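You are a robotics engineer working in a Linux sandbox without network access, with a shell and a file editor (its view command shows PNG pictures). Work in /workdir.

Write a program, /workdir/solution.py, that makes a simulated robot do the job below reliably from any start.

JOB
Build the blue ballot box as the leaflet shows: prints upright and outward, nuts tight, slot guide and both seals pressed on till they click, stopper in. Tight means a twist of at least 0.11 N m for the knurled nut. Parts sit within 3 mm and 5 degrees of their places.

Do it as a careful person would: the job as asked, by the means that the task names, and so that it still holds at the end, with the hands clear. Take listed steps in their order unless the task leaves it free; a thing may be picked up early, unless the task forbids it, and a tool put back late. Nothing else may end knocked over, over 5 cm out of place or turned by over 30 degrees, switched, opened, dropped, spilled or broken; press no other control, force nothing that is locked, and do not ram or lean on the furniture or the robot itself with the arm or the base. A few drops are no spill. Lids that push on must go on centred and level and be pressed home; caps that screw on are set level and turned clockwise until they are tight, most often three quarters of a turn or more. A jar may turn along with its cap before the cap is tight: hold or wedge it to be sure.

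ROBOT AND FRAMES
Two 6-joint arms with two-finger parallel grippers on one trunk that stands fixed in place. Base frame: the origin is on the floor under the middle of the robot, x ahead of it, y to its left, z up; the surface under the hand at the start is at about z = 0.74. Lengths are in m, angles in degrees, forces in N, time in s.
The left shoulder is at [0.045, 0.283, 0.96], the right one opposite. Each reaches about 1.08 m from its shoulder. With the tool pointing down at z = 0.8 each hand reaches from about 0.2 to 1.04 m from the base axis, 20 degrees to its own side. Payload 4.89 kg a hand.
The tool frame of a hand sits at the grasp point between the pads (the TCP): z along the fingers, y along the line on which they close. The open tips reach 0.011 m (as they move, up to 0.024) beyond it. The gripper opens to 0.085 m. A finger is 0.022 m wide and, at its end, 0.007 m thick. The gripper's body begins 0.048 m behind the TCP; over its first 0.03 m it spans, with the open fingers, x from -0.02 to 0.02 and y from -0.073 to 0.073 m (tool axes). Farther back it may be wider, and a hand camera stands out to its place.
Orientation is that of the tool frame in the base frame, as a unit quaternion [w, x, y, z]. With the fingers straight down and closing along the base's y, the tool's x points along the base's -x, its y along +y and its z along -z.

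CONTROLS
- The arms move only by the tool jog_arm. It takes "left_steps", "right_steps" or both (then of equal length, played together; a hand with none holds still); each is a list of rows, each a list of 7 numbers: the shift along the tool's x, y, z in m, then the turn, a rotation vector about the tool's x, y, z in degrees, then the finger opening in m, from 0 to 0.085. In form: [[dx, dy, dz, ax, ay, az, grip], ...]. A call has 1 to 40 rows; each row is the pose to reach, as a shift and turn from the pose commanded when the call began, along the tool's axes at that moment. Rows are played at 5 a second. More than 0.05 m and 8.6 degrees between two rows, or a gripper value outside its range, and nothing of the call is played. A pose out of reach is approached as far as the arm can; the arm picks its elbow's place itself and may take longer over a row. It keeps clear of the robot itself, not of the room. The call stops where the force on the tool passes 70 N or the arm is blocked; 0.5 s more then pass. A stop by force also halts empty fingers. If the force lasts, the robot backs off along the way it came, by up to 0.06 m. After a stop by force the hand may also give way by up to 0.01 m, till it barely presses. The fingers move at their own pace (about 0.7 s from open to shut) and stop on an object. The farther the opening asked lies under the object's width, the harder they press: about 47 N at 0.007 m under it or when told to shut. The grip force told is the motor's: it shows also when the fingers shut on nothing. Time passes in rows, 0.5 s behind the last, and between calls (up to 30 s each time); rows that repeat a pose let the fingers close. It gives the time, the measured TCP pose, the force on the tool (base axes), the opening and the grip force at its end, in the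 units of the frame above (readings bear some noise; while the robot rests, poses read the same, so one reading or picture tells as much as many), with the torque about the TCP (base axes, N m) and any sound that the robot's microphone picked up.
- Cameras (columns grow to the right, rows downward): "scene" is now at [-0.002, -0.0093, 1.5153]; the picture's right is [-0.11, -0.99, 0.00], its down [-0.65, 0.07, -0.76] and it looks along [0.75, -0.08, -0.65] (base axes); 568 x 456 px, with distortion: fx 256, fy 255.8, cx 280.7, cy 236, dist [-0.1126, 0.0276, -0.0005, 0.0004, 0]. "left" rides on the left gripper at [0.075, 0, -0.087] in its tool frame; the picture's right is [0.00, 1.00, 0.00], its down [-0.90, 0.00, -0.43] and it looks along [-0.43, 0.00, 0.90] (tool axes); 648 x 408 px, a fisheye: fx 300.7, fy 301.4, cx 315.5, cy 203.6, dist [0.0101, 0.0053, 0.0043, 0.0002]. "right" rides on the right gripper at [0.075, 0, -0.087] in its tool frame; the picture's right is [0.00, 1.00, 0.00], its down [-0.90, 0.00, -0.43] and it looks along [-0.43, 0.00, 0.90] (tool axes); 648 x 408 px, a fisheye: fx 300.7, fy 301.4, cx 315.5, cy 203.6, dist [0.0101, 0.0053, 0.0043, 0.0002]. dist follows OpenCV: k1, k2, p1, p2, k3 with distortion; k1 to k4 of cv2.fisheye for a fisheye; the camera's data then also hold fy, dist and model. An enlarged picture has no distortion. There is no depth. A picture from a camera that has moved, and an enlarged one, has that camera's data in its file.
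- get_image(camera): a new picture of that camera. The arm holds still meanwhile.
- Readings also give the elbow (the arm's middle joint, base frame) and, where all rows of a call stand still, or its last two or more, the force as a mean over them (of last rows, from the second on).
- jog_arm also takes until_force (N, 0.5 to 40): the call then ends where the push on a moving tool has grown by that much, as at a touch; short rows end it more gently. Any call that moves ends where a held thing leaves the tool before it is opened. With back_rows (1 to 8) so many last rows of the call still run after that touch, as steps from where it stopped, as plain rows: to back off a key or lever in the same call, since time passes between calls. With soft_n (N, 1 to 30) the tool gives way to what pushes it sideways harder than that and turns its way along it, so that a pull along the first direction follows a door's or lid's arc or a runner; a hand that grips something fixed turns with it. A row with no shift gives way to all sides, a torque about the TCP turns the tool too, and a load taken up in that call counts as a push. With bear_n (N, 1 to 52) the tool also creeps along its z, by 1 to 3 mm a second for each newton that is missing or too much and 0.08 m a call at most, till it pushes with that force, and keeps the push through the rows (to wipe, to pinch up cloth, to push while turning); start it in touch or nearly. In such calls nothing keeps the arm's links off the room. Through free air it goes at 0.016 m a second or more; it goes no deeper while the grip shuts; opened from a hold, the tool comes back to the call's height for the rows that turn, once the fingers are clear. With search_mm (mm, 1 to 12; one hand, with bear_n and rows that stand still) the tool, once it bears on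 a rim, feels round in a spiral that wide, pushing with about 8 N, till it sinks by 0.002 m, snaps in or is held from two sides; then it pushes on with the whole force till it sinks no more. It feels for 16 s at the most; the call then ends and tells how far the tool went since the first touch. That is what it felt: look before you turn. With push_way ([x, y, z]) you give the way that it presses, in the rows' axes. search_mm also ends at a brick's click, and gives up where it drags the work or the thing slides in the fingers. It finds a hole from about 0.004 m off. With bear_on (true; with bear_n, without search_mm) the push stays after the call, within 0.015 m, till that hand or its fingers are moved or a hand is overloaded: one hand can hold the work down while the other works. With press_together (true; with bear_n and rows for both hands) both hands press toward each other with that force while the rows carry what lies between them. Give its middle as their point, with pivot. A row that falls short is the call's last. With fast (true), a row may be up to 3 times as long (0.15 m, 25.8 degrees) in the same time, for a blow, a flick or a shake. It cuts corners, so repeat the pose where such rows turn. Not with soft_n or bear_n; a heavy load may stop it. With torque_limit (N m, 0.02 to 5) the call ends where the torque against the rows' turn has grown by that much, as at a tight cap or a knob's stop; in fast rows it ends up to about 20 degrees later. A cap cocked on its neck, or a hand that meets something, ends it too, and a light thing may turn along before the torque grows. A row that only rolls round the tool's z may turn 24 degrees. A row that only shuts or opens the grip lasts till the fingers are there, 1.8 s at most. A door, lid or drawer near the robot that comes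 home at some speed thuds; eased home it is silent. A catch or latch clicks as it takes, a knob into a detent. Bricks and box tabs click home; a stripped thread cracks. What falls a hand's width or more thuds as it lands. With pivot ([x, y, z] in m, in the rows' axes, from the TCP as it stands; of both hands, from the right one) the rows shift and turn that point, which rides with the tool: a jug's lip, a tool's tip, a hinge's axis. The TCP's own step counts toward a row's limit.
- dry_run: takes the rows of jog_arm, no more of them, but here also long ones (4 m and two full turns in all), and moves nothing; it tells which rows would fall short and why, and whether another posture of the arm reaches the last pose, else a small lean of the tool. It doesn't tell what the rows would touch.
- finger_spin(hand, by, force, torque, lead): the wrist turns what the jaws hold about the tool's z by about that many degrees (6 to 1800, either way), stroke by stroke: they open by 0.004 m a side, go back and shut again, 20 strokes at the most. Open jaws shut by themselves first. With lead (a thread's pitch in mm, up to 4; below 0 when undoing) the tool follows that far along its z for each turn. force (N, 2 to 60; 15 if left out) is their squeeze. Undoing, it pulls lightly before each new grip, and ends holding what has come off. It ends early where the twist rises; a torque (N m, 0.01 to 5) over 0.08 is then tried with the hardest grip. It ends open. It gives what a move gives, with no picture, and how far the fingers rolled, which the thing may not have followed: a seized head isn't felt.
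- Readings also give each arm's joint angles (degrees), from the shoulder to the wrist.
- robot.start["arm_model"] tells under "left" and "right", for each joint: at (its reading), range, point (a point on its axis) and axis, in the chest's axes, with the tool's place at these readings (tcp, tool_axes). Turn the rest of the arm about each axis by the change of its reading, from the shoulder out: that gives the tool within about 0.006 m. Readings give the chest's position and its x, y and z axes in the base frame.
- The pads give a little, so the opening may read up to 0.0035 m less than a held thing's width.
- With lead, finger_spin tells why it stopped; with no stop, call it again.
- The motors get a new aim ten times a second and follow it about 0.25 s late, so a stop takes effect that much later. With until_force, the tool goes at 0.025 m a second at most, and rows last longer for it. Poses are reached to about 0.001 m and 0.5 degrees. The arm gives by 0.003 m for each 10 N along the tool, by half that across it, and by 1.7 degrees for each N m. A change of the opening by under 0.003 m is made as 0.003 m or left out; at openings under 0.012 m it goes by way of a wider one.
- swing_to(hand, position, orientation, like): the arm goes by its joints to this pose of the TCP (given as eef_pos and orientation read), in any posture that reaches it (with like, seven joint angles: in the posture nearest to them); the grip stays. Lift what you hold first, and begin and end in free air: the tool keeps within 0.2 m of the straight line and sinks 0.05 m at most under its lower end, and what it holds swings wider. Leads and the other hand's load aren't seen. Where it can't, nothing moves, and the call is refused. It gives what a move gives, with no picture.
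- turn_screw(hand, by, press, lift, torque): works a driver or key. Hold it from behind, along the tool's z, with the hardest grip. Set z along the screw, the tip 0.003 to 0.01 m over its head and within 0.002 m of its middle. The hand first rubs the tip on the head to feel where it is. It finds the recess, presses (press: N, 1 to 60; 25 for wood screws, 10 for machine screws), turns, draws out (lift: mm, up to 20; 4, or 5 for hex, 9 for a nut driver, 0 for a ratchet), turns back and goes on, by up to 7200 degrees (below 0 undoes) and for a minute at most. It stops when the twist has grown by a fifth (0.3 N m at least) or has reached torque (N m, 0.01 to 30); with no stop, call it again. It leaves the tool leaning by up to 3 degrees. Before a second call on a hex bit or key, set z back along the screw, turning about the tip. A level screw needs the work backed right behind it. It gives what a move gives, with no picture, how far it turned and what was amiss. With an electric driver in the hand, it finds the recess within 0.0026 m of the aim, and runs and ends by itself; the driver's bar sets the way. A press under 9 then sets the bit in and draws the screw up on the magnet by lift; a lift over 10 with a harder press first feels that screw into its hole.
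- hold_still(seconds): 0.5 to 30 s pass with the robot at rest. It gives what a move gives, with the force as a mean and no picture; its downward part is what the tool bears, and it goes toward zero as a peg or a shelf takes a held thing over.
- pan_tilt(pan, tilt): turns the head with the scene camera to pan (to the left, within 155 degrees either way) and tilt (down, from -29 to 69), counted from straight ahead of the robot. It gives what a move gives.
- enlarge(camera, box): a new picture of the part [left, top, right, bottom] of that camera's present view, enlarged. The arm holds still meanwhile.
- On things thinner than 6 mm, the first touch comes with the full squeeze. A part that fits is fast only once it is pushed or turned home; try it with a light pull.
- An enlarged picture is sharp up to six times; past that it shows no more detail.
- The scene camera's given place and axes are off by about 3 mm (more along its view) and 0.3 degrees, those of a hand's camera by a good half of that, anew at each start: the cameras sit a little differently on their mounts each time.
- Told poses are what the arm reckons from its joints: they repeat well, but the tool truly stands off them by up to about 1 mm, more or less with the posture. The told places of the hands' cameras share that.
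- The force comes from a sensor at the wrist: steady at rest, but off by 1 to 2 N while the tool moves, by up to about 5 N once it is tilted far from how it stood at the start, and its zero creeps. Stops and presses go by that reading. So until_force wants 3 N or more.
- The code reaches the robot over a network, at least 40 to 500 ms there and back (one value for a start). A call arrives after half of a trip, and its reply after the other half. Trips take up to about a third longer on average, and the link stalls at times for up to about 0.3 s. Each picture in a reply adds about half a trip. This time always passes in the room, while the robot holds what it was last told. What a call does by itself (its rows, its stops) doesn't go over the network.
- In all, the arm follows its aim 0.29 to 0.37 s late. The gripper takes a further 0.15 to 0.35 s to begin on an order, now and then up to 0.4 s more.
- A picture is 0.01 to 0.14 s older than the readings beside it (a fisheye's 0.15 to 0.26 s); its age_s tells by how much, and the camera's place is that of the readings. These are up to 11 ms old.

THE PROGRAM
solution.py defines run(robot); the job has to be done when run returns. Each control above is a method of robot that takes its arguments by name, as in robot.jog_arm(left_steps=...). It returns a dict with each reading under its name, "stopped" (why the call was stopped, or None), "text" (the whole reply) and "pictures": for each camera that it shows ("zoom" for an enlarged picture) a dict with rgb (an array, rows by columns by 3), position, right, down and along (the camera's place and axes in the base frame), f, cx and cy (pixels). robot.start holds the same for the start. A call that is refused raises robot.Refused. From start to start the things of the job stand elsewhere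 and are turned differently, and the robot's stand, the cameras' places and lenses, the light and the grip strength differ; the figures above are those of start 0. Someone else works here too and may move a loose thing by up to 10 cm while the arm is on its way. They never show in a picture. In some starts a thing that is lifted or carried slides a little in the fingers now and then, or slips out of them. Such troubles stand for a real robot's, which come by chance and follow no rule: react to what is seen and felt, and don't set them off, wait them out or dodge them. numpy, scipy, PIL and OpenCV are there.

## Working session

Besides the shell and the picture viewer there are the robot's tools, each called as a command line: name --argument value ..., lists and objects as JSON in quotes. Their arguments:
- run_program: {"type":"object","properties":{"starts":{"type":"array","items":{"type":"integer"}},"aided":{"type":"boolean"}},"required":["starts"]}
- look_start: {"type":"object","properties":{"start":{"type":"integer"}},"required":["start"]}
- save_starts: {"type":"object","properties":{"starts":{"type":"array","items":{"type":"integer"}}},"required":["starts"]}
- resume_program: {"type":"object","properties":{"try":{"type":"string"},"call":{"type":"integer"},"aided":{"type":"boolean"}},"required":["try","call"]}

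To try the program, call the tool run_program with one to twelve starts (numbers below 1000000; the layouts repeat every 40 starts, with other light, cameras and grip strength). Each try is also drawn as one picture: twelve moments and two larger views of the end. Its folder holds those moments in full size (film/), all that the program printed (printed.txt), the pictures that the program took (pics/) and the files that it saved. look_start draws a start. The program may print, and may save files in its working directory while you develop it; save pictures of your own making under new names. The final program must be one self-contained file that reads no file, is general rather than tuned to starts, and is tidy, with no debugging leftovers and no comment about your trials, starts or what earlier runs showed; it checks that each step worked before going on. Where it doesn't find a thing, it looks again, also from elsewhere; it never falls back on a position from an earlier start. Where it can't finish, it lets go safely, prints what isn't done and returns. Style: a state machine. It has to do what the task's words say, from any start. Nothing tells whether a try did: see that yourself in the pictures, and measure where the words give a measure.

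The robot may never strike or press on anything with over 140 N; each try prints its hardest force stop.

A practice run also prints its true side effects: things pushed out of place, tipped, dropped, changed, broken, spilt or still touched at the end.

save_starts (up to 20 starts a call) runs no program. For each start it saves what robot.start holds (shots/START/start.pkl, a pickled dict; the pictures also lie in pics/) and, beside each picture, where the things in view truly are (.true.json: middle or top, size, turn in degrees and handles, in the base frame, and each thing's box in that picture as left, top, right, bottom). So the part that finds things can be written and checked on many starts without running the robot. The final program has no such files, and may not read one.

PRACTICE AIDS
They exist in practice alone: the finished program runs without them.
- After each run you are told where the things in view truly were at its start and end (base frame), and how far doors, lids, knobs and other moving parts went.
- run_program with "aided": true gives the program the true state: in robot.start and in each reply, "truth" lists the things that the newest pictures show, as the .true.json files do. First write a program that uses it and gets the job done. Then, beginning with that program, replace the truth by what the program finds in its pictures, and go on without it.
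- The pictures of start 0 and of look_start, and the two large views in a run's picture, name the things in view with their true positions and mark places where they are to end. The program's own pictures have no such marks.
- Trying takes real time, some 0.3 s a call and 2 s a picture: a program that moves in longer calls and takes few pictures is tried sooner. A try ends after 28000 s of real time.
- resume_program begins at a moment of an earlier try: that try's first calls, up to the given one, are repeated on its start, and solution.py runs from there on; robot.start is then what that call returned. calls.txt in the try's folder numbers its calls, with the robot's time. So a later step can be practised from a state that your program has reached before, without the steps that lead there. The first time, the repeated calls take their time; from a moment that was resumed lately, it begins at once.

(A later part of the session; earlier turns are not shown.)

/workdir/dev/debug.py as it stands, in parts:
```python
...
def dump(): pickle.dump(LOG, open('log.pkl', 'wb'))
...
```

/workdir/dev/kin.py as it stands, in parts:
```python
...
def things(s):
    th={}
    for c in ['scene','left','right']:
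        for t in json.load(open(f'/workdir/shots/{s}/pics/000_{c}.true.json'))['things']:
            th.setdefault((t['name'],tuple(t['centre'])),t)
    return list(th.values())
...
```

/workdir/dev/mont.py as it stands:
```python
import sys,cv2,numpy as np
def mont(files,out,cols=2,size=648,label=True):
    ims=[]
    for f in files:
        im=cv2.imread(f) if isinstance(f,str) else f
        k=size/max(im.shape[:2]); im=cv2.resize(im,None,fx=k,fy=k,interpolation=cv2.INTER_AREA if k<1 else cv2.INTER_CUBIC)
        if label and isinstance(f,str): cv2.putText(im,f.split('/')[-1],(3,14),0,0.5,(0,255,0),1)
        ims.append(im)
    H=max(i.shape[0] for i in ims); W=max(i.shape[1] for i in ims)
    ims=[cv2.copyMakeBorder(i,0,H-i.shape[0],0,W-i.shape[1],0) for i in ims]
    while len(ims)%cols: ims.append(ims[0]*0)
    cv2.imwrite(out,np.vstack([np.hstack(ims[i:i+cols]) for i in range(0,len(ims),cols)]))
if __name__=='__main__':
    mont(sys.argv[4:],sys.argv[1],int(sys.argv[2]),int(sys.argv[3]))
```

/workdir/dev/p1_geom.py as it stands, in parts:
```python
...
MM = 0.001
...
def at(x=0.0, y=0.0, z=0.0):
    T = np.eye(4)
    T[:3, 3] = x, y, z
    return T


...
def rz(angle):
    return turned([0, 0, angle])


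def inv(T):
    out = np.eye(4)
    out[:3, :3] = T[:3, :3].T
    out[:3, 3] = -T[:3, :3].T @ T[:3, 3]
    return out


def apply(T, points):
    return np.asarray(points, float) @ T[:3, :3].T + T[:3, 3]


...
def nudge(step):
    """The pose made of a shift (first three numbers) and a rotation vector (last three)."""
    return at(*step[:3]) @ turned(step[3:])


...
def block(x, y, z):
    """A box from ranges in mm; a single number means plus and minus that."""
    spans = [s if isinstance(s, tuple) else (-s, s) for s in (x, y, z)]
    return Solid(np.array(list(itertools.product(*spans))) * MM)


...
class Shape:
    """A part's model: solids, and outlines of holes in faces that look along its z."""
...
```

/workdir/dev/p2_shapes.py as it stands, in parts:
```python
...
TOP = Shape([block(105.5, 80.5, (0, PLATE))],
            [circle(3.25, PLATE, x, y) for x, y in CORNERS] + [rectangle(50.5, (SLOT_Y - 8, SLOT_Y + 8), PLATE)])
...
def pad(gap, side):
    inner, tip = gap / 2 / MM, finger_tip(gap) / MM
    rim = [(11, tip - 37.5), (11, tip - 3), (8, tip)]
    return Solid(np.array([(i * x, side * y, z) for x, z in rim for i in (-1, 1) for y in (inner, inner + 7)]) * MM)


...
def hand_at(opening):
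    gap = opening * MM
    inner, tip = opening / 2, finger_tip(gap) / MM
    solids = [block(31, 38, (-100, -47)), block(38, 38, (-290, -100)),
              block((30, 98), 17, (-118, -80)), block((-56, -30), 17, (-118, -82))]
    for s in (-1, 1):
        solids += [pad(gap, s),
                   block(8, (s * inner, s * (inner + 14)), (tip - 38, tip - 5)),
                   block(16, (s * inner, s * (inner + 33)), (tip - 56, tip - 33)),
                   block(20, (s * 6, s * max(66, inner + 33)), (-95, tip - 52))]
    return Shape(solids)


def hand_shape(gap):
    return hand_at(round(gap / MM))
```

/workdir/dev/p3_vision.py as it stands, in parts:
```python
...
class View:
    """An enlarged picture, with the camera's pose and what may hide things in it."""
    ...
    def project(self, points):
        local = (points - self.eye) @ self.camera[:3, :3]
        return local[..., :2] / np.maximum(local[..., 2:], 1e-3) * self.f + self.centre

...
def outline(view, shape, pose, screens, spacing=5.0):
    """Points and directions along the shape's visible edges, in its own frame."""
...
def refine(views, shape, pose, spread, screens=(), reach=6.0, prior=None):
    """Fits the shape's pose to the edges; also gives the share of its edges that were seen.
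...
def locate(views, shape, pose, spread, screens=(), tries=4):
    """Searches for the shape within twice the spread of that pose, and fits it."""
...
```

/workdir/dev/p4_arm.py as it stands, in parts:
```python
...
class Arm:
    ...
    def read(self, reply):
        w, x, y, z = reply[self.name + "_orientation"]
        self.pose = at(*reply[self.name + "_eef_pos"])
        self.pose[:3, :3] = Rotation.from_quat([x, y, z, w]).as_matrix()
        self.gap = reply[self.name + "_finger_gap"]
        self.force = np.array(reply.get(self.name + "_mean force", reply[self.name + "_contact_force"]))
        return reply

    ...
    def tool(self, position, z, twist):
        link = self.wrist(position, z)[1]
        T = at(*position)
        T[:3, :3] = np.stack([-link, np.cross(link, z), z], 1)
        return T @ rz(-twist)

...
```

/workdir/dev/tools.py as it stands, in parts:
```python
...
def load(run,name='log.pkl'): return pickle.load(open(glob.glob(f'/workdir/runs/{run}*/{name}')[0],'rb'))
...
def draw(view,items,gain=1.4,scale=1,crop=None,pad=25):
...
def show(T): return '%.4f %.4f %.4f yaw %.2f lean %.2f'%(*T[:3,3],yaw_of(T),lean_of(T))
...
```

run_program --starts '[0,7,24,36]' --aided true

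```text
start 0: the program ran to its end; ended at 49 s after 32 calls; force stops 0; side effects: none; picture: runs/009_start0/film.png
truly, at the start (base frame, m): ballot box base middle [0.918, -0.116, 0.816], turned -83.0 degrees; corner post middle [0.698, 0.254, 0.805], turned -79.0 degrees; corner post middle [0.709, 0.199, 0.805], turned -79.0 degrees; corner post middle [0.719, 0.144, 0.805], turned -79.0 degrees; corner post middle [0.73, 0.089, 0.805], turned -79.0 degrees; window panel middle [0.865, 0.16, 0.803], turned -83.0 degrees; window panel middle [0.901, 0.164, 0.803], turned -83.0 degrees; printed panel middle [0.936, 0.169, 0.803], turned -83.0 degrees; printed panel middle [0.972, 0.173, 0.803], turned -83.0 degrees; ballot box top plate middle [0.972, -0.366, 0.76], turned 89.0 degrees; slot stopper middle [0.946, -0.51, 0.754], turned 1.0 degrees; slot guide middle [0.798, -0.396, 0.749], turned -167.0 degrees; knurled nut middle [0.768, -0.02, 0.747], turned -22.0 degrees; red seal middle [0.724, -0.271, 0.748], turned 46.0 degrees; knurled nut middle [0.838, -0.272, 0.747], turned 56.0 degrees; red seal middle [0.847, -0.533, 0.748], turned -142.0 degrees
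truly, at the end (base frame, m): ballot box base middle [0.918, -0.116, 0.816], turned -83.0 degrees; corner post middle [0.698, 0.254, 0.805], turned -79.0 degrees; corner post middle [0.709, 0.199, 0.805], turned -79.0 degrees; corner post middle [0.719, 0.144, 0.805], turned -79.0 degrees; corner post middle [0.73, 0.089, 0.805], turned -79.0 degrees; window panel middle [0.865, 0.16, 0.803], turned -83.0 degrees; window panel middle [0.901, 0.164, 0.803], turned -83.0 degrees; printed panel middle [0.936, 0.169, 0.803], turned -83.0 degrees; printed panel middle [0.972, 0.173, 0.803], turned -83.0 degrees; ballot box top plate middle [0.972, -0.366, 0.76], turned 89.0 degrees; slot stopper middle [0.946, -0.51, 0.754], turned 1.0 degrees; slot guide middle [0.798, -0.396, 0.749], turned -167.0 degrees; knurled nut middle [0.768, -0.02, 0.747], turned -22.0 degrees; red seal middle [0.724, -0.271, 0.748], turned 46.0 degrees; knurled nut middle [0.838, -0.272, 0.747], turned 56.0 degrees; red seal middle [0.847, -0.533, 0.748], turned -142.0 degrees
left err [-0.2  -0.4  -0.2   0.    0.11  0.  ] twist -1.4 [-1.4, 11.2, 0.0, 95.9, 107.0, 90.0, -1.4] None
right err [-0.4 -0.5 -0.2  0.   0.   0. ] twist 11.8 [-11.8, 9.4, 0.0, 98.0, 107.5, 90.0, -11.9] None
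left err [-0.28 -0.36 -0.43  0.24  0.04  0.22] twist 10.4 [10.6, 29.6, 0.0, 63.4, 88.0, 89.3, 10.8] None
left err [-0.07 -0.26 -0.19  0.02  0.02 -0.23] twist 12.5 [12.7, 40.7, 0.0, 51.7, 102.2, 92.1, 12.3] None
left err [-0.2  -0.4  -0.6  -0.11 -0.23 -0.34] twist -24.5 [-24.5, -16.0, 0.0, 117.4, 101.5, 89.8, -24.8] None
right err [-0.77 -0.91  0.23 -0.12  0.04 -0.22] twist 27.7 [-27.9, 26.4, 0.0, 68.7, 90.6, 92.4, -27.6] None
right err [-0.4  -0.31 -0.43 -0.22 -0.04 -0.24] twist 24.2 [-24.3, 42.7, 0.0, 45.9, 93.2, 88.1, -24.0] None
right err [-0.1  -0.31 -0.23 -0.22 -0.04 -0.24] twist 5.4 [-5.4, 38.6, 0.0, 52.9, 96.5, 89.7, -5.2] None
right err [-0.67 -0.71 -0.57  0.1  -0.07 -0.23] twist 6.3 [-6.4, 22.4, 0.0, 74.3, 91.9, 90.4, -6.2] None
right err [ 0.43 -0.01 -0.07 -0.13 -0.07 -0.34] twist -15.3 [15.4, 33.3, 0.0, 57.9, 86.4, 88.8, 15.6] None
right err [-0.09 -0.21 -0.21 -0.11 -0.1  -0.01] twist -14.1 [14.3, 42.0, 0.0, 49.8, 101.6, 92.6, 14.1] None
right err [-0.3  -0.7  -0.5   0.1   0.06 -0.1 ] twist -114.4 [-5.7, 48.9, 0.0, 46.5, 95.4, 89.9, 114.4] None
right err [-0.3  -0.5  -0.5   0.06  0.1  -0.26] twist -54.4 [-5.7, 48.9, 0.0, 46.5, 95.4, 90.0, 54.6] None
right err [-0.4  -0.5   0.    0.    0.11  0.  ] twist 5.6 [-5.7, 48.9, 0.0, 46.5, 95.4, 90.0, -5.6] None
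right err [-0.4  -0.5  -0.1   0.04  0.16 -0.25] twist 65.6 [-5.7, 48.9, 0.0, 46.5, 95.4, 90.0, -65.4] None
right err [-0.5  -0.5  -0.1  -0.1   0.06 -0.1 ] twist 125.6 [-5.6, 48.9, 0.0, 46.5, 95.3, 90.1, -125.5] None

start 7: the program ran to its end; ended at 44 s after 32 calls; force stops 0; side effects: none; picture: runs/009_start7/film.png
truly, at the start (base frame, m): ballot box base middle [0.893, -0.092, 0.816], turned -85.0 degrees; corner post middle [0.696, 0.172, 0.805], turned -92.0 degrees; corner post middle [0.694, 0.116, 0.805], turned -92.0 degrees; corner post middle [0.692, 0.06, 0.805], turned -92.0 degrees; corner post middle [0.69, 0.004, 0.805], turned -92.0 degrees; window panel middle [0.811, 0.149, 0.803], turned -75.0 degrees; window panel middle [0.846, 0.159, 0.803], turned -75.0 degrees; printed panel middle [0.88, 0.168, 0.803], turned -75.0 degrees; printed panel middle [0.915, 0.178, 0.803], turned -75.0 degrees; ballot box top plate middle [0.955, -0.407, 0.76], turned 1.0 degrees; slot stopper middle [0.781, -0.455, 0.761], turned -70.0 degrees; slot guide middle [0.708, -0.156, 0.749], turned -43.0 degrees; knurled nut middle [0.691, -0.075, 0.747], turned -109.0 degrees; red seal middle [0.682, -0.526, 0.748], turned -150.0 degrees; knurled nut middle [0.734, -0.274, 0.747], turned -19.0 degrees; red seal middle [0.807, -0.357, 0.748], turned 143.0 degrees
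truly, at the end (base frame, m): ballot box base middle [0.893, -0.092, 0.816], turned -85.0 degrees; corner post middle [0.696, 0.172, 0.805], turned -92.0 degrees; corner post middle [0.694, 0.116, 0.805], turned -92.0 degrees; corner post middle [0.692, 0.06, 0.805], turned -92.0 degrees; corner post middle [0.69, 0.004, 0.805], turned -92.0 degrees; window panel middle [0.811, 0.149, 0.803], turned -75.0 degrees; window panel middle [0.846, 0.159, 0.803], turned -75.0 degrees; printed panel middle [0.88, 0.168, 0.803], turned -75.0 degrees; printed panel middle [0.915, 0.178, 0.803], turned -75.0 degrees; ballot box top plate middle [0.955, -0.407, 0.76], turned 1.0 degrees; slot stopper middle [0.781, -0.455, 0.761], turned -70.0 degrees; slot guide middle [0.708, -0.156, 0.749], turned -43.0 degrees; knurled nut middle [0.691, -0.075, 0.747], turned -109.0 degrees; red seal middle [0.682, -0.526, 0.748], turned -150.0 degrees; knurled nut middle [0.734, -0.274, 0.747], turned -19.0 degrees; red seal middle [0.807, -0.357, 0.748], turned 143.0 degrees
left err [ 0.   -0.3   0.1  -0.11  0.    0.11] twist -1.4 [-1.4, 11.1, 0.0, 96.0, 107.1, 89.9, -1.4] None
right err [-0.2  0.  -0.3  0.   0.   0. ] twist 11.8 [-11.8, 9.5, 0.0, 98.0, 107.4, 90.0, -11.9] None
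left err [ 0.47 -0.48 -0.26  0.11 -0.07 -0.  ] twist 10.5 [10.5, 29.7, 0.0, 63.3, 88.0, 89.1, 10.5] None
left err [ 0.2  -0.18 -0.16 -0.12  0.13  0.1 ] twist 12.5 [12.7, 40.8, 0.0, 51.5, 102.0, 92.1, 12.5] None
left err [-0.4  -0.8  -0.1  -0.    0.11  0.11] twist -24.4 [-24.3, -16.0, 0.0, 117.2, 101.1, 90.0, -24.2] None
right err [ 0.07 -0.46 -0.6   0.    0.04  0.  ] twist 27.8 [-27.9, 26.5, 0.0, 68.5, 90.5, 92.4, -27.8] None
right err [-0.09  0.14 -0.54  0.12 -0.04 -0.11] twist 24.3 [-24.3, 42.8, 0.0, 45.7, 93.0, 87.9, -24.2] None
right err [-0.49 -0.26  0.46  0.   -0.04 -0.11] twist 5.5 [-5.6, 38.5, 0.0, 53.0, 96.4, 89.5, -5.5] None
right err [ 0.07 -0.26  0.3   0.22  0.04 -0.12] twist 6.4 [-6.5, 22.5, 0.0, 74.0, 91.6, 90.4, -6.4] None
right err [-0.13 -0.16  0.4  -0.23  0.04 -0.1 ] twist -15.3 [15.4, 33.2, 0.0, 58.0, 86.3, 88.9, 15.4] None
right err [-0.29 -0.36 -0.11  0.    0.13  0.  ] twist -14.0 [14.2, 42.0, 0.0, 49.7, 101.4, 92.5, 14.0] None
right err [ 0.3  -0.5  -0.3   0.1   0.06  0.1 ] twist -111.5 [-8.5, 48.7, 0.0, 46.9, 95.6, 89.9, 111.3] None
right err [ 0.3  -0.2  -0.1   0.06  0.1  -0.1 ] twist -51.5 [-8.5, 48.7, 0.0, 46.9, 95.6, 89.9, 51.6] None
right err [ 0.3  -0.1  -0.2   0.11  0.11 -0.11] twist 8.5 [-8.5, 48.7, 0.0, 46.9, 95.5, 89.9, -8.5] None
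right err [ 0.2   0.   -0.1   0.04  0.16  0.  ] twist 68.5 [-8.5, 48.8, 0.0, 46.8, 95.4, 90.0, -68.5] None
right err [ 0.2   0.    0.   -0.04  0.16 -0.16] twist 128.5 [-8.5, 48.8, 0.0, 46.7, 95.4, 90.1, -128.4] None

start 24: the program ran to its end; ended at 50 s after 32 calls; force stops 0; side effects: none; picture: runs/009_start24/film.png
truly, at the start (base frame, m): ballot box base middle [0.856, -0.128, 0.816], turned 88.0 degrees; corner post middle [0.678, 0.062, 0.805], turned -77.0 degrees; corner post middle [0.691, 0.008, 0.805], turned -77.0 degrees; corner post middle [0.704, -0.047, 0.805], turned -77.0 degrees; corner post middle [0.717, -0.101, 0.805], turned -77.0 degrees; window panel middle [0.834, 0.119, 0.803], turned -84.0 degrees; window panel middle [0.87, 0.123, 0.803], turned -84.0 degrees; printed panel middle [0.906, 0.126, 0.803], turned -84.0 degrees; printed panel middle [0.942, 0.13, 0.803], turned -84.0 degrees; ballot box top plate middle [0.868, -0.454, 0.76], turned -90.0 degrees; slot stopper middle [0.669, -0.574, 0.754], turned -27.0 degrees; slot guide middle [0.852, -0.624, 0.749], turned -5.0 degrees; knurled nut middle [0.702, -0.236, 0.747], turned -45.0 degrees; red seal middle [0.647, -0.402, 0.748], turned -11.0 degrees; knurled nut middle [0.656, -0.197, 0.747], turned 56.0 degrees; red seal middle [0.729, -0.318, 0.748], turned -17.0 degrees
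truly, at the end (base frame, m): ballot box base middle [0.856, -0.128, 0.816], turned 88.0 degrees; corner post middle [0.678, 0.062, 0.805], turned -77.0 degrees; corner post middle [0.691, 0.008, 0.805], turned -77.0 degrees; corner post middle [0.704, -0.047, 0.805], turned -77.0 degrees; corner post middle [0.717, -0.101, 0.805], turned -77.0 degrees; window panel middle [0.834, 0.119, 0.803], turned -84.0 degrees; window panel middle [0.87, 0.123, 0.803], turned -84.0 degrees; printed panel middle [0.906, 0.126, 0.803], turned -84.0 degrees; printed panel middle [0.942, 0.13, 0.803], turned -84.0 degrees; ballot box top plate middle [0.868, -0.454, 0.76], turned -90.0 degrees; slot stopper middle [0.669, -0.574, 0.754], turned -27.0 degrees; slot guide middle [0.852, -0.624, 0.749], turned -5.0 degrees; knurled nut middle [0.702, -0.236, 0.747], turned -45.0 degrees; red seal middle [0.647, -0.402, 0.748], turned -11.0 degrees; knurled nut middle [0.656, -0.197, 0.747], turned 56.0 degrees; red seal middle [0.729, -0.318, 0.748], turned -17.0 degrees
left err [ 0.5 -0.2 -0.2  0.   0.   0. ] twist -1.4 [-1.4, 11.2, 0.0, 95.8, 107.0, 90.0, -1.4] None
right err [-0.3 -0.4  0.3  0.   0.   0. ] twist 11.8 [-11.8, 9.4, 0.0, 98.0, 107.4, 90.0, -11.8] None
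left err [-0.08 -0.23  0.04  0.   -0.07  0.  ] twist 10.4 [10.5, 29.7, 0.0, 63.3, 88.1, 89.1, 10.4] None
left err [ 0.4  -0.83 -0.48 -0.11  0.02 -0.01] twist 12.5 [12.7, 40.9, 0.0, 51.3, 102.1, 92.1, 12.5] None
left err [-0.1  -0.5   0.   -0.23 -0.11 -0.  ] twist -24.5 [-24.5, -16.1, 0.0, 117.3, 101.3, 89.8, -24.5] None
right err [ 0.17 -0.65 -0.12 -0.23  0.16 -0.1 ] twist 27.8 [-27.8, 26.6, 0.0, 68.4, 90.6, 92.5, -27.6] None
right err [-0.5   0.05  0.01 -0.11 -0.04 -0.12] twist 24.2 [-24.3, 42.7, 0.0, 45.8, 93.1, 88.0, -24.1] None
right err [ 0.2  -0.25 -0.29 -0.1  -0.04 -0.23] twist 5.5 [-5.5, 38.7, 0.0, 52.7, 96.5, 89.7, -5.3] None
right err [-0.33 -0.55  0.18  0.22  0.04 -0.12] twist 6.3 [-6.5, 22.6, 0.0, 74.1, 91.7, 90.4, -6.4] None
right err [-0.73 -0.25  0.18 -0.12  0.04 -0.11] twist -15.3 [15.3, 33.2, 0.0, 58.0, 86.4, 88.7, 15.4] None
right err [-0.01 -0.35 -0.32  0.02  0.02 -0.23] twist -14.0 [14.2, 42.2, 0.0, 49.6, 101.5, 92.5, 14.2] None
right err [-0.5  -0.7  -0.1   0.04  0.16  0.  ] twist -108.1 [-12.0, 46.6, 0.0, 50.7, 97.2, 90.0, 108.0] None
right err [-0.5 -0.4  0.   0.   0.  -0. ] twist -48.1 [-12.0, 46.5, 0.0, 50.9, 97.4, 90.0, 48.0] None
right err [-0.5  -0.4  -0.1  -0.   -0.11  0.11] twist 11.9 [-12.0, 46.5, 0.0, 50.9, 97.5, 89.9, -12.0] None
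right err [-0.5  -0.3  -0.1   0.1   0.06  0.26] twist 71.9 [-12.0, 46.6, 0.0, 50.8, 97.3, 89.9, -72.2] None
right err [-0.4  -0.3   0.    0.06  0.1  -0.  ] twist 131.9 [-12.0, 46.6, 0.0, 50.6, 97.1, 90.0, -132.0] None

start 36: the program ran to its end; ended at 50 s after 32 calls; force stops 0; side effects: none; picture: runs/009_start36/film.png
truly, at the start (base frame, m): ballot box base middle [0.781, -0.109, 0.816], turned -90.0 degrees; corner post middle [0.74, 0.27, 0.805], turned -85.0 degrees; corner post middle [0.744, 0.215, 0.805], turned -85.0 degrees; corner post middle [0.748, 0.159, 0.805], turned -85.0 degrees; corner post middle [0.753, 0.103, 0.805], turned -85.0 degrees; window panel middle [0.836, 0.137, 0.803], turned -87.0 degrees; window panel middle [0.872, 0.138, 0.803], turned -87.0 degrees; printed panel middle [0.908, 0.14, 0.803], turned -87.0 degrees; printed panel middle [0.944, 0.142, 0.803], turned -87.0 degrees; ballot box top plate middle [0.887, -0.356, 0.76], turned -87.0 degrees; slot stopper middle [0.702, -0.618, 0.749], turned 97.0 degrees; slot guide middle [0.731, -0.386, 0.749], turned -94.0 degrees; knurled nut middle [0.65, -0.573, 0.747], turned 95.0 degrees; red seal middle [0.852, -0.541, 0.748], turned -75.0 degrees; knurled nut middle [0.909, -0.174, 0.747], turned 165.0 degrees; red seal middle [0.664, -0.506, 0.748], turned -19.0 degrees
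truly, at the end (base frame, m): ballot box base middle [0.781, -0.109, 0.816], turned -90.0 degrees; corner post middle [0.74, 0.27, 0.805], turned -85.0 degrees; corner post middle [0.744, 0.215, 0.805], turned -85.0 degrees; corner post middle [0.748, 0.159, 0.805], turned -85.0 degrees; corner post middle [0.753, 0.103, 0.805], turned -85.0 degrees; window panel middle [0.836, 0.137, 0.803], turned -87.0 degrees; window panel middle [0.872, 0.138, 0.803], turned -87.0 degrees; printed panel middle [0.908, 0.14, 0.803], turned -87.0 degrees; printed panel middle [0.944, 0.142, 0.803], turned -87.0 degrees; ballot box top plate middle [0.887, -0.356, 0.76], turned -87.0 degrees; slot stopper middle [0.702, -0.618, 0.749], turned 97.0 degrees; slot guide middle [0.731, -0.386, 0.749], turned -94.0 degrees; knurled nut middle [0.65, -0.573, 0.747], turned 95.0 degrees; red seal middle [0.852, -0.541, 0.748], turned -75.0 degrees; knurled nut middle [0.909, -0.174, 0.747], turned 165.0 degrees; red seal middle [0.664, -0.506, 0.748], turned -19.0 degrees
left err [ 0.    0.2   0.1  -0.11  0.    0.11] twist -1.4 [-1.5, 11.1, 0.0, 95.9, 107.1, 89.9, -1.4] None
right err [-0.7  -0.2  -0.2   0.   -0.11  0.  ] twist 11.8 [-11.8, 9.4, 0.0, 98.0, 107.5, 90.0, -11.8] None
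left err [-0.01 -0.1  -0.02  0.11 -0.07 -0.  ] twist 10.5 [10.6, 29.6, 0.0, 63.4, 88.2, 89.2, 10.5] None
left err [ 0.24 -0.4   0.31  0.11  0.13  0.01] twist 12.6 [12.8, 41.0, 0.0, 51.1, 101.7, 92.3, 12.6] None
left err [ 0.4  -0.6   0.4   0.   -0.11 -0.11] twist -24.4 [-24.4, -16.0, 0.0, 117.2, 101.3, 90.0, -24.5] None
right err [-0.28 -0.68 -0.22  0.11  0.04 -0.  ] twist 27.7 [-27.9, 26.6, 0.0, 68.4, 90.5, 92.2, -27.8] None
right err [-0.22  0.12 -0.22 -0.11 -0.04 -0.12] twist 24.2 [-24.3, 42.8, 0.0, 45.6, 93.1, 88.0, -24.1] None
right err [ 0.28 -0.08 -0.12 -0.11 -0.04 -0.12] twist 5.5 [-5.5, 38.8, 0.0, 52.6, 96.4, 89.6, -5.4] None
right err [-0.28 -0.18  0.28  0.11  0.16 -0.12] twist 6.3 [-6.4, 22.7, 0.0, 73.8, 91.4, 90.5, -6.3] None
right err [ 0.12  0.12 -0.12 -0.12  0.16 -0.11] twist -15.3 [15.3, 33.5, 0.0, 57.5, 86.0, 88.7, 15.3] None
right err [-0.31 -0.08  0.13  0.    0.13  0.  ] twist -14.0 [14.2, 42.2, 0.0, 49.3, 101.1, 92.5, 14.1] None
right err [ 0.1  -0.2  -0.8   0.   -0.    0.16] twist -115.1 [-4.9, 49.1, 0.0, 46.3, 95.4, 90.0, 114.9] None
right err [ 0.    0.   -0.7  -0.06 -0.1  -0.  ] twist -55.1 [-4.9, 49.0, 0.0, 46.5, 95.6, 90.0, 55.1] None
right err [-0.2  -0.2  -0.1   0.11 -0.11 -0.23] twist 4.9 [-5.0, 48.9, 0.0, 46.5, 95.6, 89.9, -4.8] None
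right err [-0.3  -0.1  -0.1   0.1   0.06  0.  ] twist 64.9 [-5.0, 49.0, 0.0, 46.3, 95.3, 89.9, -65.0] None
right err [-0.3   0.    0.1   0.06  0.1  -0.1 ] twist 124.9 [-4.9, 49.1, 0.0, 46.1, 95.1, 90.0, -124.8] None
```

```bash
ls /workdir/runs
```

```text
003_start0
004_start0
005_start0
006_start0
007_start0
008_start0
009_start0
009_start24
009_start36
009_start7
```

```bash
cd /workdir && cat >> dev/tools.py <<'E'
def view_of(e,fix=None):
    cam=e['camera'] if fix is None else e['tool']@fix@inv(e['fix'])@inv(e['tool'])@e['camera']
    v=View(dict(rgb=cv2.imdecode(e['jpg'],1),f=e['f'],cx=e['cx'],cy=e['cy']),cam); v.screens=[(hand_shape(e['gap']),e['tool'])]; v.tool=e['tool']; return v
def truth(s,name):
    return [at(t['centre'][0],t['centre'][1],t['foot_top_z'][0])@rz(t['yaw']) for t in things(s) if name in t['name']]
E
cat > tmp/t4.py <<'E'
exec(open('/workdir/dev/tools.py').read())
from scipy.optimize import least_squares
out={}; ims=[]
for s in (0,7,24,36):
    L=load(f'009_start{s}'); T0=truth(s,'top')[0]; obs=[]
    for e in L:
        if e['name']!='roll': continue
        v=view_of(e); P,sh=locate([v],TOP,T0,[.003,.003,.002,.3,.3,1]); P,sh=refine([v],TOP,P,[.01,.01,.01,2,2,2],reach=3)
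        pts,_=outline(v,TOP,P,[],20); obs.append((v,pts,v.project(apply(P,pts)))); print(s,show(P),round(sh,2),len(pts))
        if s==0 and len(ims)<3: ims.append(draw(v,[(TOP,P),(hand_shape(e['gap']),e['tool'])]))
    def res(x):
        F=nudge(x[:6]*[MM,MM,MM,1,1,1]); P=T0@at(x[6]*MM,x[7]*MM)@rz(x[8]); r=[]
        for v,pts,uv in obs:
            r.append((v.project(apply(v.tool@inv(F)@inv(v.tool)@P,pts))-uv).ravel())
        return np.concatenate(r)
    o=least_squares(res,np.zeros(9),loss='soft_l1'); print('fix',o.x.round(2),'rms',np.sqrt(np.mean(o.fun**2)).round(2))
    out[s]=nudge(o.x[:6]*[MM,MM,MM,1,1,1])
    e=L[1]; v=view_of(e,out[s]); v.screens=[]
    if s!=36: ims.append(draw(v,[(Shape([pad(e['gap'],1),pad(e['gap'],-1)]),e['tool'])],gain=2))
pickle.dump(out,open('/workdir/tmp/fix.pkl','wb'))
mont(ims,'/workdir/tmp/a.png',3,648)
E
python3 tmp/t4.py
```

```text
0 0.9720 -0.3660 0.7400 yaw 89.00 lean 0.00 0.0 0
0 0.9720 -0.3660 0.7400 yaw 89.00 lean 0.00 0.0 0
0 0.9720 -0.3660 0.7400 yaw 89.00 lean 0.00 0.0 0
0 0.9720 -0.3660 0.7400 yaw 89.00 lean 0.00 0.0 0
0 0.9720 -0.3660 0.7400 yaw 89.00 lean 0.00 0.0 0
fix [0. 0. 0. 0. 0. 0. 0. 0. 0.] rms nan
7 0.9550 -0.4070 0.7400 yaw 1.00 lean 0.00 0.0 0
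7 0.9550 -0.4070 0.7400 yaw 1.00 lean 0.00 0.0 0
7 0.9550 -0.4070 0.7400 yaw 1.00 lean 0.00 0.0 0
7 0.9550 -0.4070 0.7400 yaw 1.00 lean 0.00 0.0 0
7 0.9550 -0.4070 0.7400 yaw 1.00 lean 0.00 0.0 0
fix [0. 0. 0. 0. 0. 0. 0. 0. 0.] rms nan
24 0.8680 -0.4540 0.7400 yaw -90.00 lean 0.00 0.0 0
24 0.8680 -0.4540 0.7400 yaw -90.00 lean 0.00 0.0 0
24 0.8680 -0.4540 0.7400 yaw -90.00 lean 0.00 0.0 0
24 0.8680 -0.4540 0.7400 yaw -90.00 lean 0.00 0.0 0
24 0.8680 -0.4540 0.7400 yaw -90.00 lean 0.00 0.0 0
fix [0. 0. 0. 0. 0. 0. 0. 0. 0.] rms nan
36 0.8870 -0.3560 0.7400 yaw -87.00 lean 0.00 0.0 0
36 0.8870 -0.3560 0.7400 yaw -87.00 lean 0.00 0.0 0
36 0.8870 -0.3560 0.7400 yaw -87.00 lean 0.00 0.0 0
36 0.8870 -0.3560 0.7400 yaw -87.00 lean 0.00 0.0 0
36 0.8870 -0.3560 0.7400 yaw -87.00 lean 0.00 0.0 0
fix [0. 0. 0. 0. 0. 0. 0. 0. 0.] rms nan
numpy/_core/fromnumeric.py:3860: RuntimeWarning: Mean of empty slice.
  return _methods._mean(a, axis=axis, dtype=dtype,
numpy/_core/_methods.py:144: RuntimeWarning: invalid value encountered in scalar divide
  ret = ret.dtype.type(ret / rcount)
```

View /workdir/tmp/a.png

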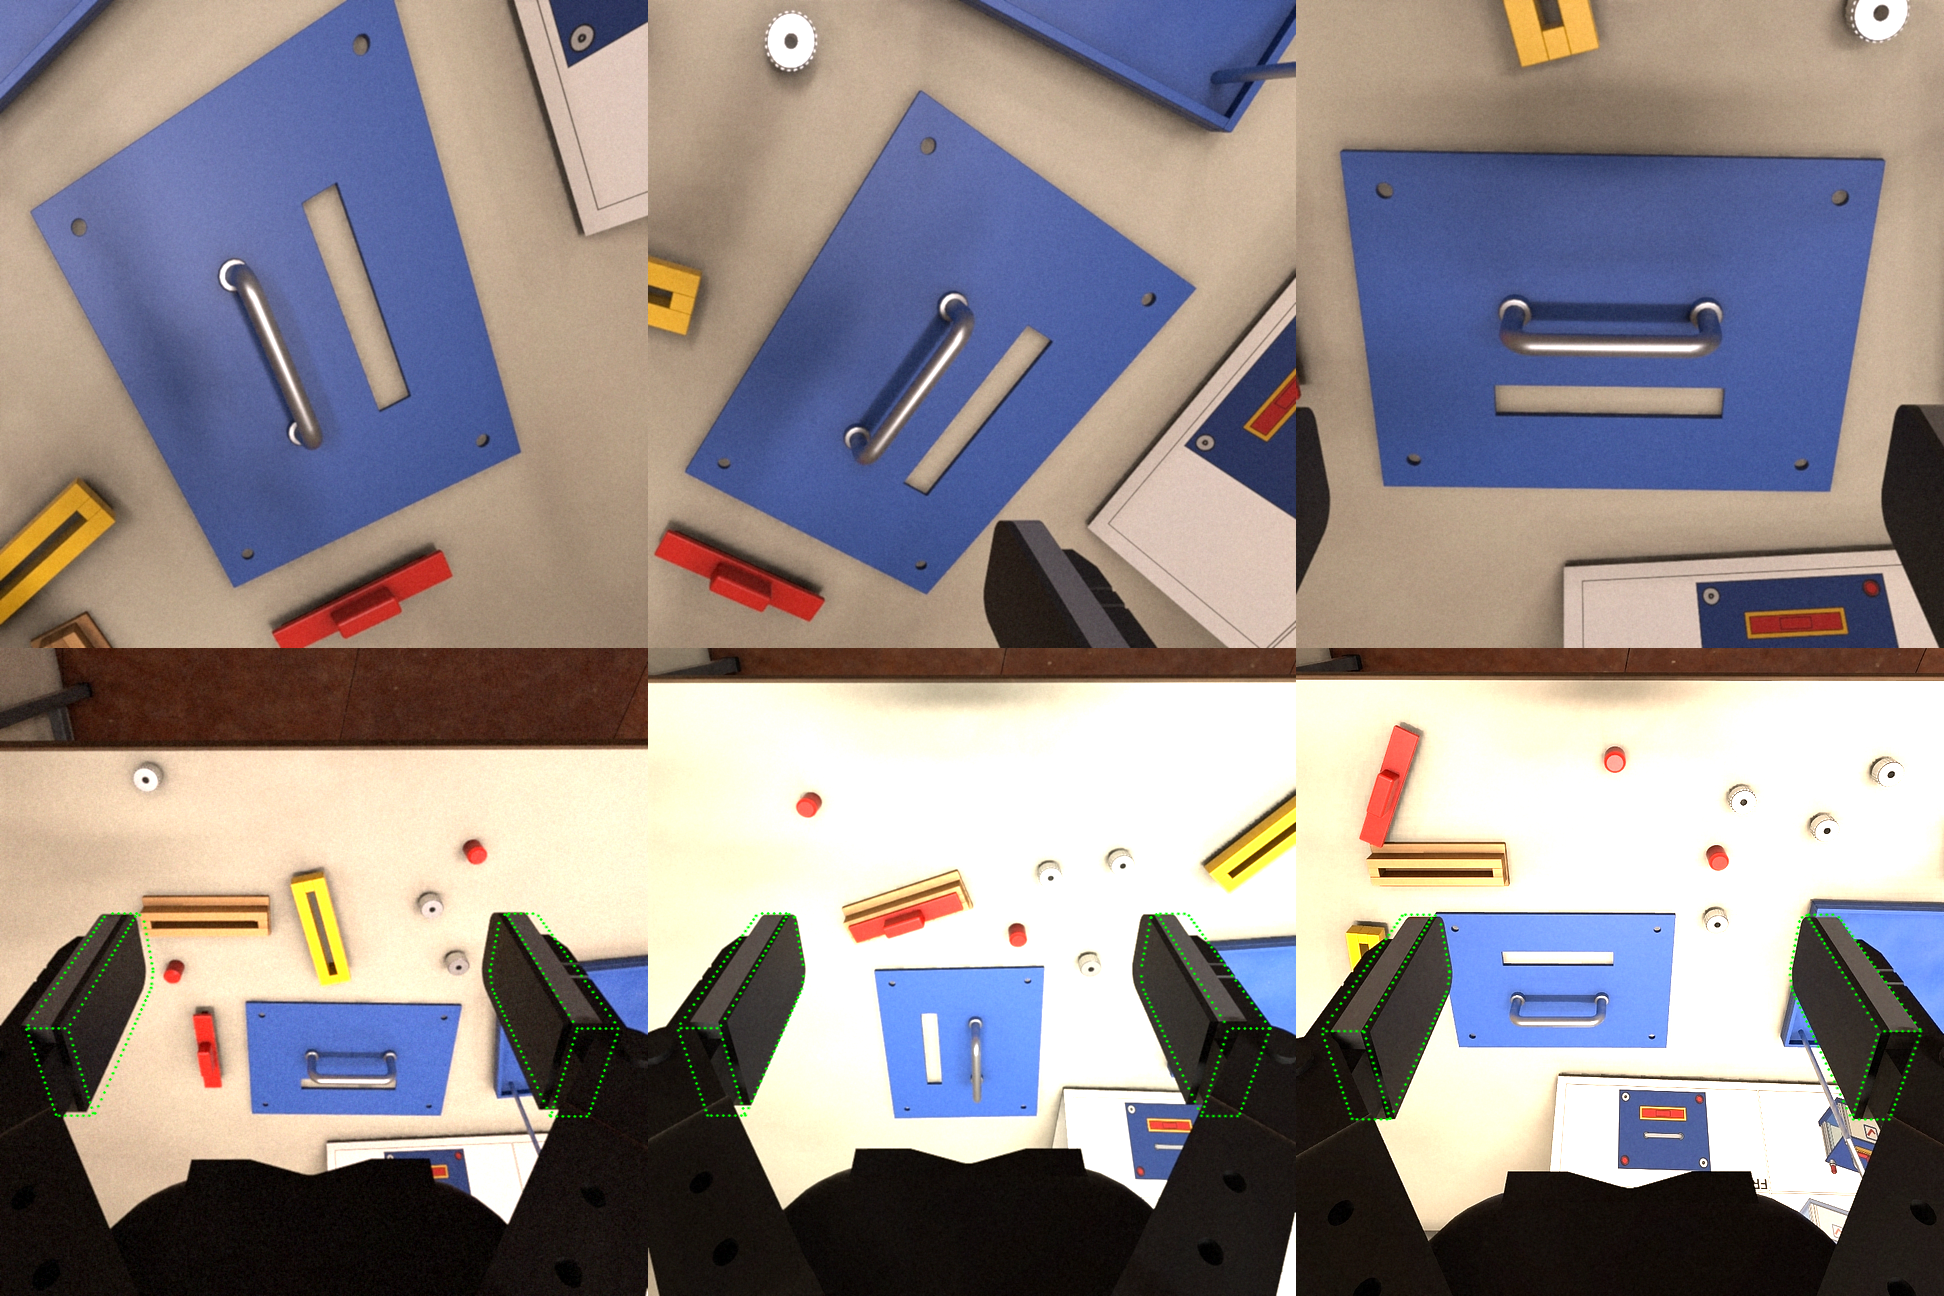

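```bash
cd /workdir && python3 - <<'E'
p='/workdir/dev/p2_shapes.py'
s=open(p).read()
s=s.replace('''    solids = [block(31, 38, (-100, -47)), block(38, 38, (-290, -100)),
              block((30, 98), 17, (-118, -80)), block((-56, -30), 17, (-118, -82))]
''','''    solids = [block(19, 38, (-70, -47)), block(31, 38, (-100, -66))]
    behind = [block(38, 38, (-290, -100)), block((30, 98), 17, (-118, -80)), block((-56, -30), 17, (-118, -82))]
''').replace("return Shape(solids)\n","return Shape(solids, bulk=solids + behind)\n")
open(p,'w').write(s)
E
sed -i 's/^mont(ims.*/mont(ims[3:],"\/workdir\/tmp\/a.png",3,560)/' tmp/t4.py; python3 tmp/t4.py
```

```text
0 0.9696 -0.3647 0.7398 yaw 88.91 lean 0.25 0.97 116
0 0.9691 -0.3675 0.7392 yaw 88.82 lean 0.20 0.89 127
0 0.9718 -0.3692 0.7393 yaw 88.87 lean 0.27 0.99 145
0 0.9741 -0.3681 0.7397 yaw 88.88 lean 0.23 0.92 128
0 0.9743 -0.3653 0.7400 yaw 88.87 lean 0.17 0.97 113
fix [ 0.41  2.21 -0.36 -0.15 -0.11 -6.55 10.13  0.95  6.43] rms 0.22
7 0.9539 -0.4073 0.7367 yaw 1.50 lean 0.23 0.98 105
7 0.9551 -0.4085 0.7367 yaw 1.50 lean 0.27 0.98 115
7 0.9571 -0.4081 0.7363 yaw 1.48 lean 0.35 0.96 165
7 0.9572 -0.4064 0.7368 yaw 1.47 lean 0.23 0.92 116
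7 0.9558 -0.4053 0.7369 yaw 1.51 lean 0.08 0.88 108
fix [  0.34   2.23  -3.37   0.03  -0.29  58.87 -37.03 -64.18 -58.37] rms 0.22
24 0.8678 -0.4550 0.7414 yaw -90.34 lean 0.32 0.98 104
24 0.8677 -0.4544 0.7411 yaw -90.33 lean 0.09 0.95 105
24 0.8677 -0.4542 0.7406 yaw -90.39 lean 0.52 0.95 124
24 0.8666 -0.4546 0.7410 yaw -90.33 lean 0.27 0.96 106
24 0.8672 -0.4547 0.7415 yaw -90.36 lean 0.20 0.97 104
fix [ -0.22  -1.32   1.06  -0.31  -0.13 -45.44   0.5   -0.33  45.08] rms 0.34
36 0.8878 -0.3554 0.7439 yaw -87.21 lean 0.23 0.96 105
36 0.8873 -0.3550 0.7437 yaw -87.21 lean 0.22 0.96 108
36 0.8865 -0.3552 0.7437 yaw -87.20 lean 0.20 0.86 125
36 0.8864 -0.3559 0.7436 yaw -87.21 lean 0.07 0.96 106
36 0.8869 -0.3564 0.7438 yaw -87.20 lean 0.18 0.97 107
fix [-0.38 -0.03  3.72  0.11 -0.04 -3.3  -0.74  0.11  3.09] rms 0.11
```

```bash
cd /workdir && sed -i 's/        return np.concatenate(r)/        return np.concatenate(r+[x[5:6]*10])/' tmp/t4.py && python3 tmp/t4.py | grep fix && cat > tmp/t5.py <<'E'
exec(open('/workdir/dev/tools.py').read())
out=pickle.load(open('/workdir/tmp/fix.pkl','rb')); ims=[]
for s in (0,7,36):
    e=load(f'009_start{s}')[1]; v=view_of(e,out[s]); v.screens=[]
    v.rgb=255*(v.rgb/255)**0.6
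    for side in(-1,1): ims.append(draw(v,[(Shape([pad(e['gap'],side)]),e['tool'])],gain=1,scale=3,crop=True,pad=8))
mont(ims[::2]+ims[1::2],'/workdir/tmp/a.png',3,600)
E
python3 tmp/t5.py
```

```text
fix [ 0.14  2.24 -0.36 -0.15 -0.12 -0.   -0.42  0.15 -0.12] rms 0.22
fix [ 2.12  0.99 -3.41 -0.04 -0.2   0.    0.62  0.11  0.48] rms 0.27
fix [ 0.9  -1.04  1.06 -0.15 -0.23 -0.01  0.68 -0.6  -0.34] rms 0.41
fix [-0.37 -0.04  3.72  0.12 -0.05 -0.   -0.32  0.12 -0.2 ] rms 0.11
```

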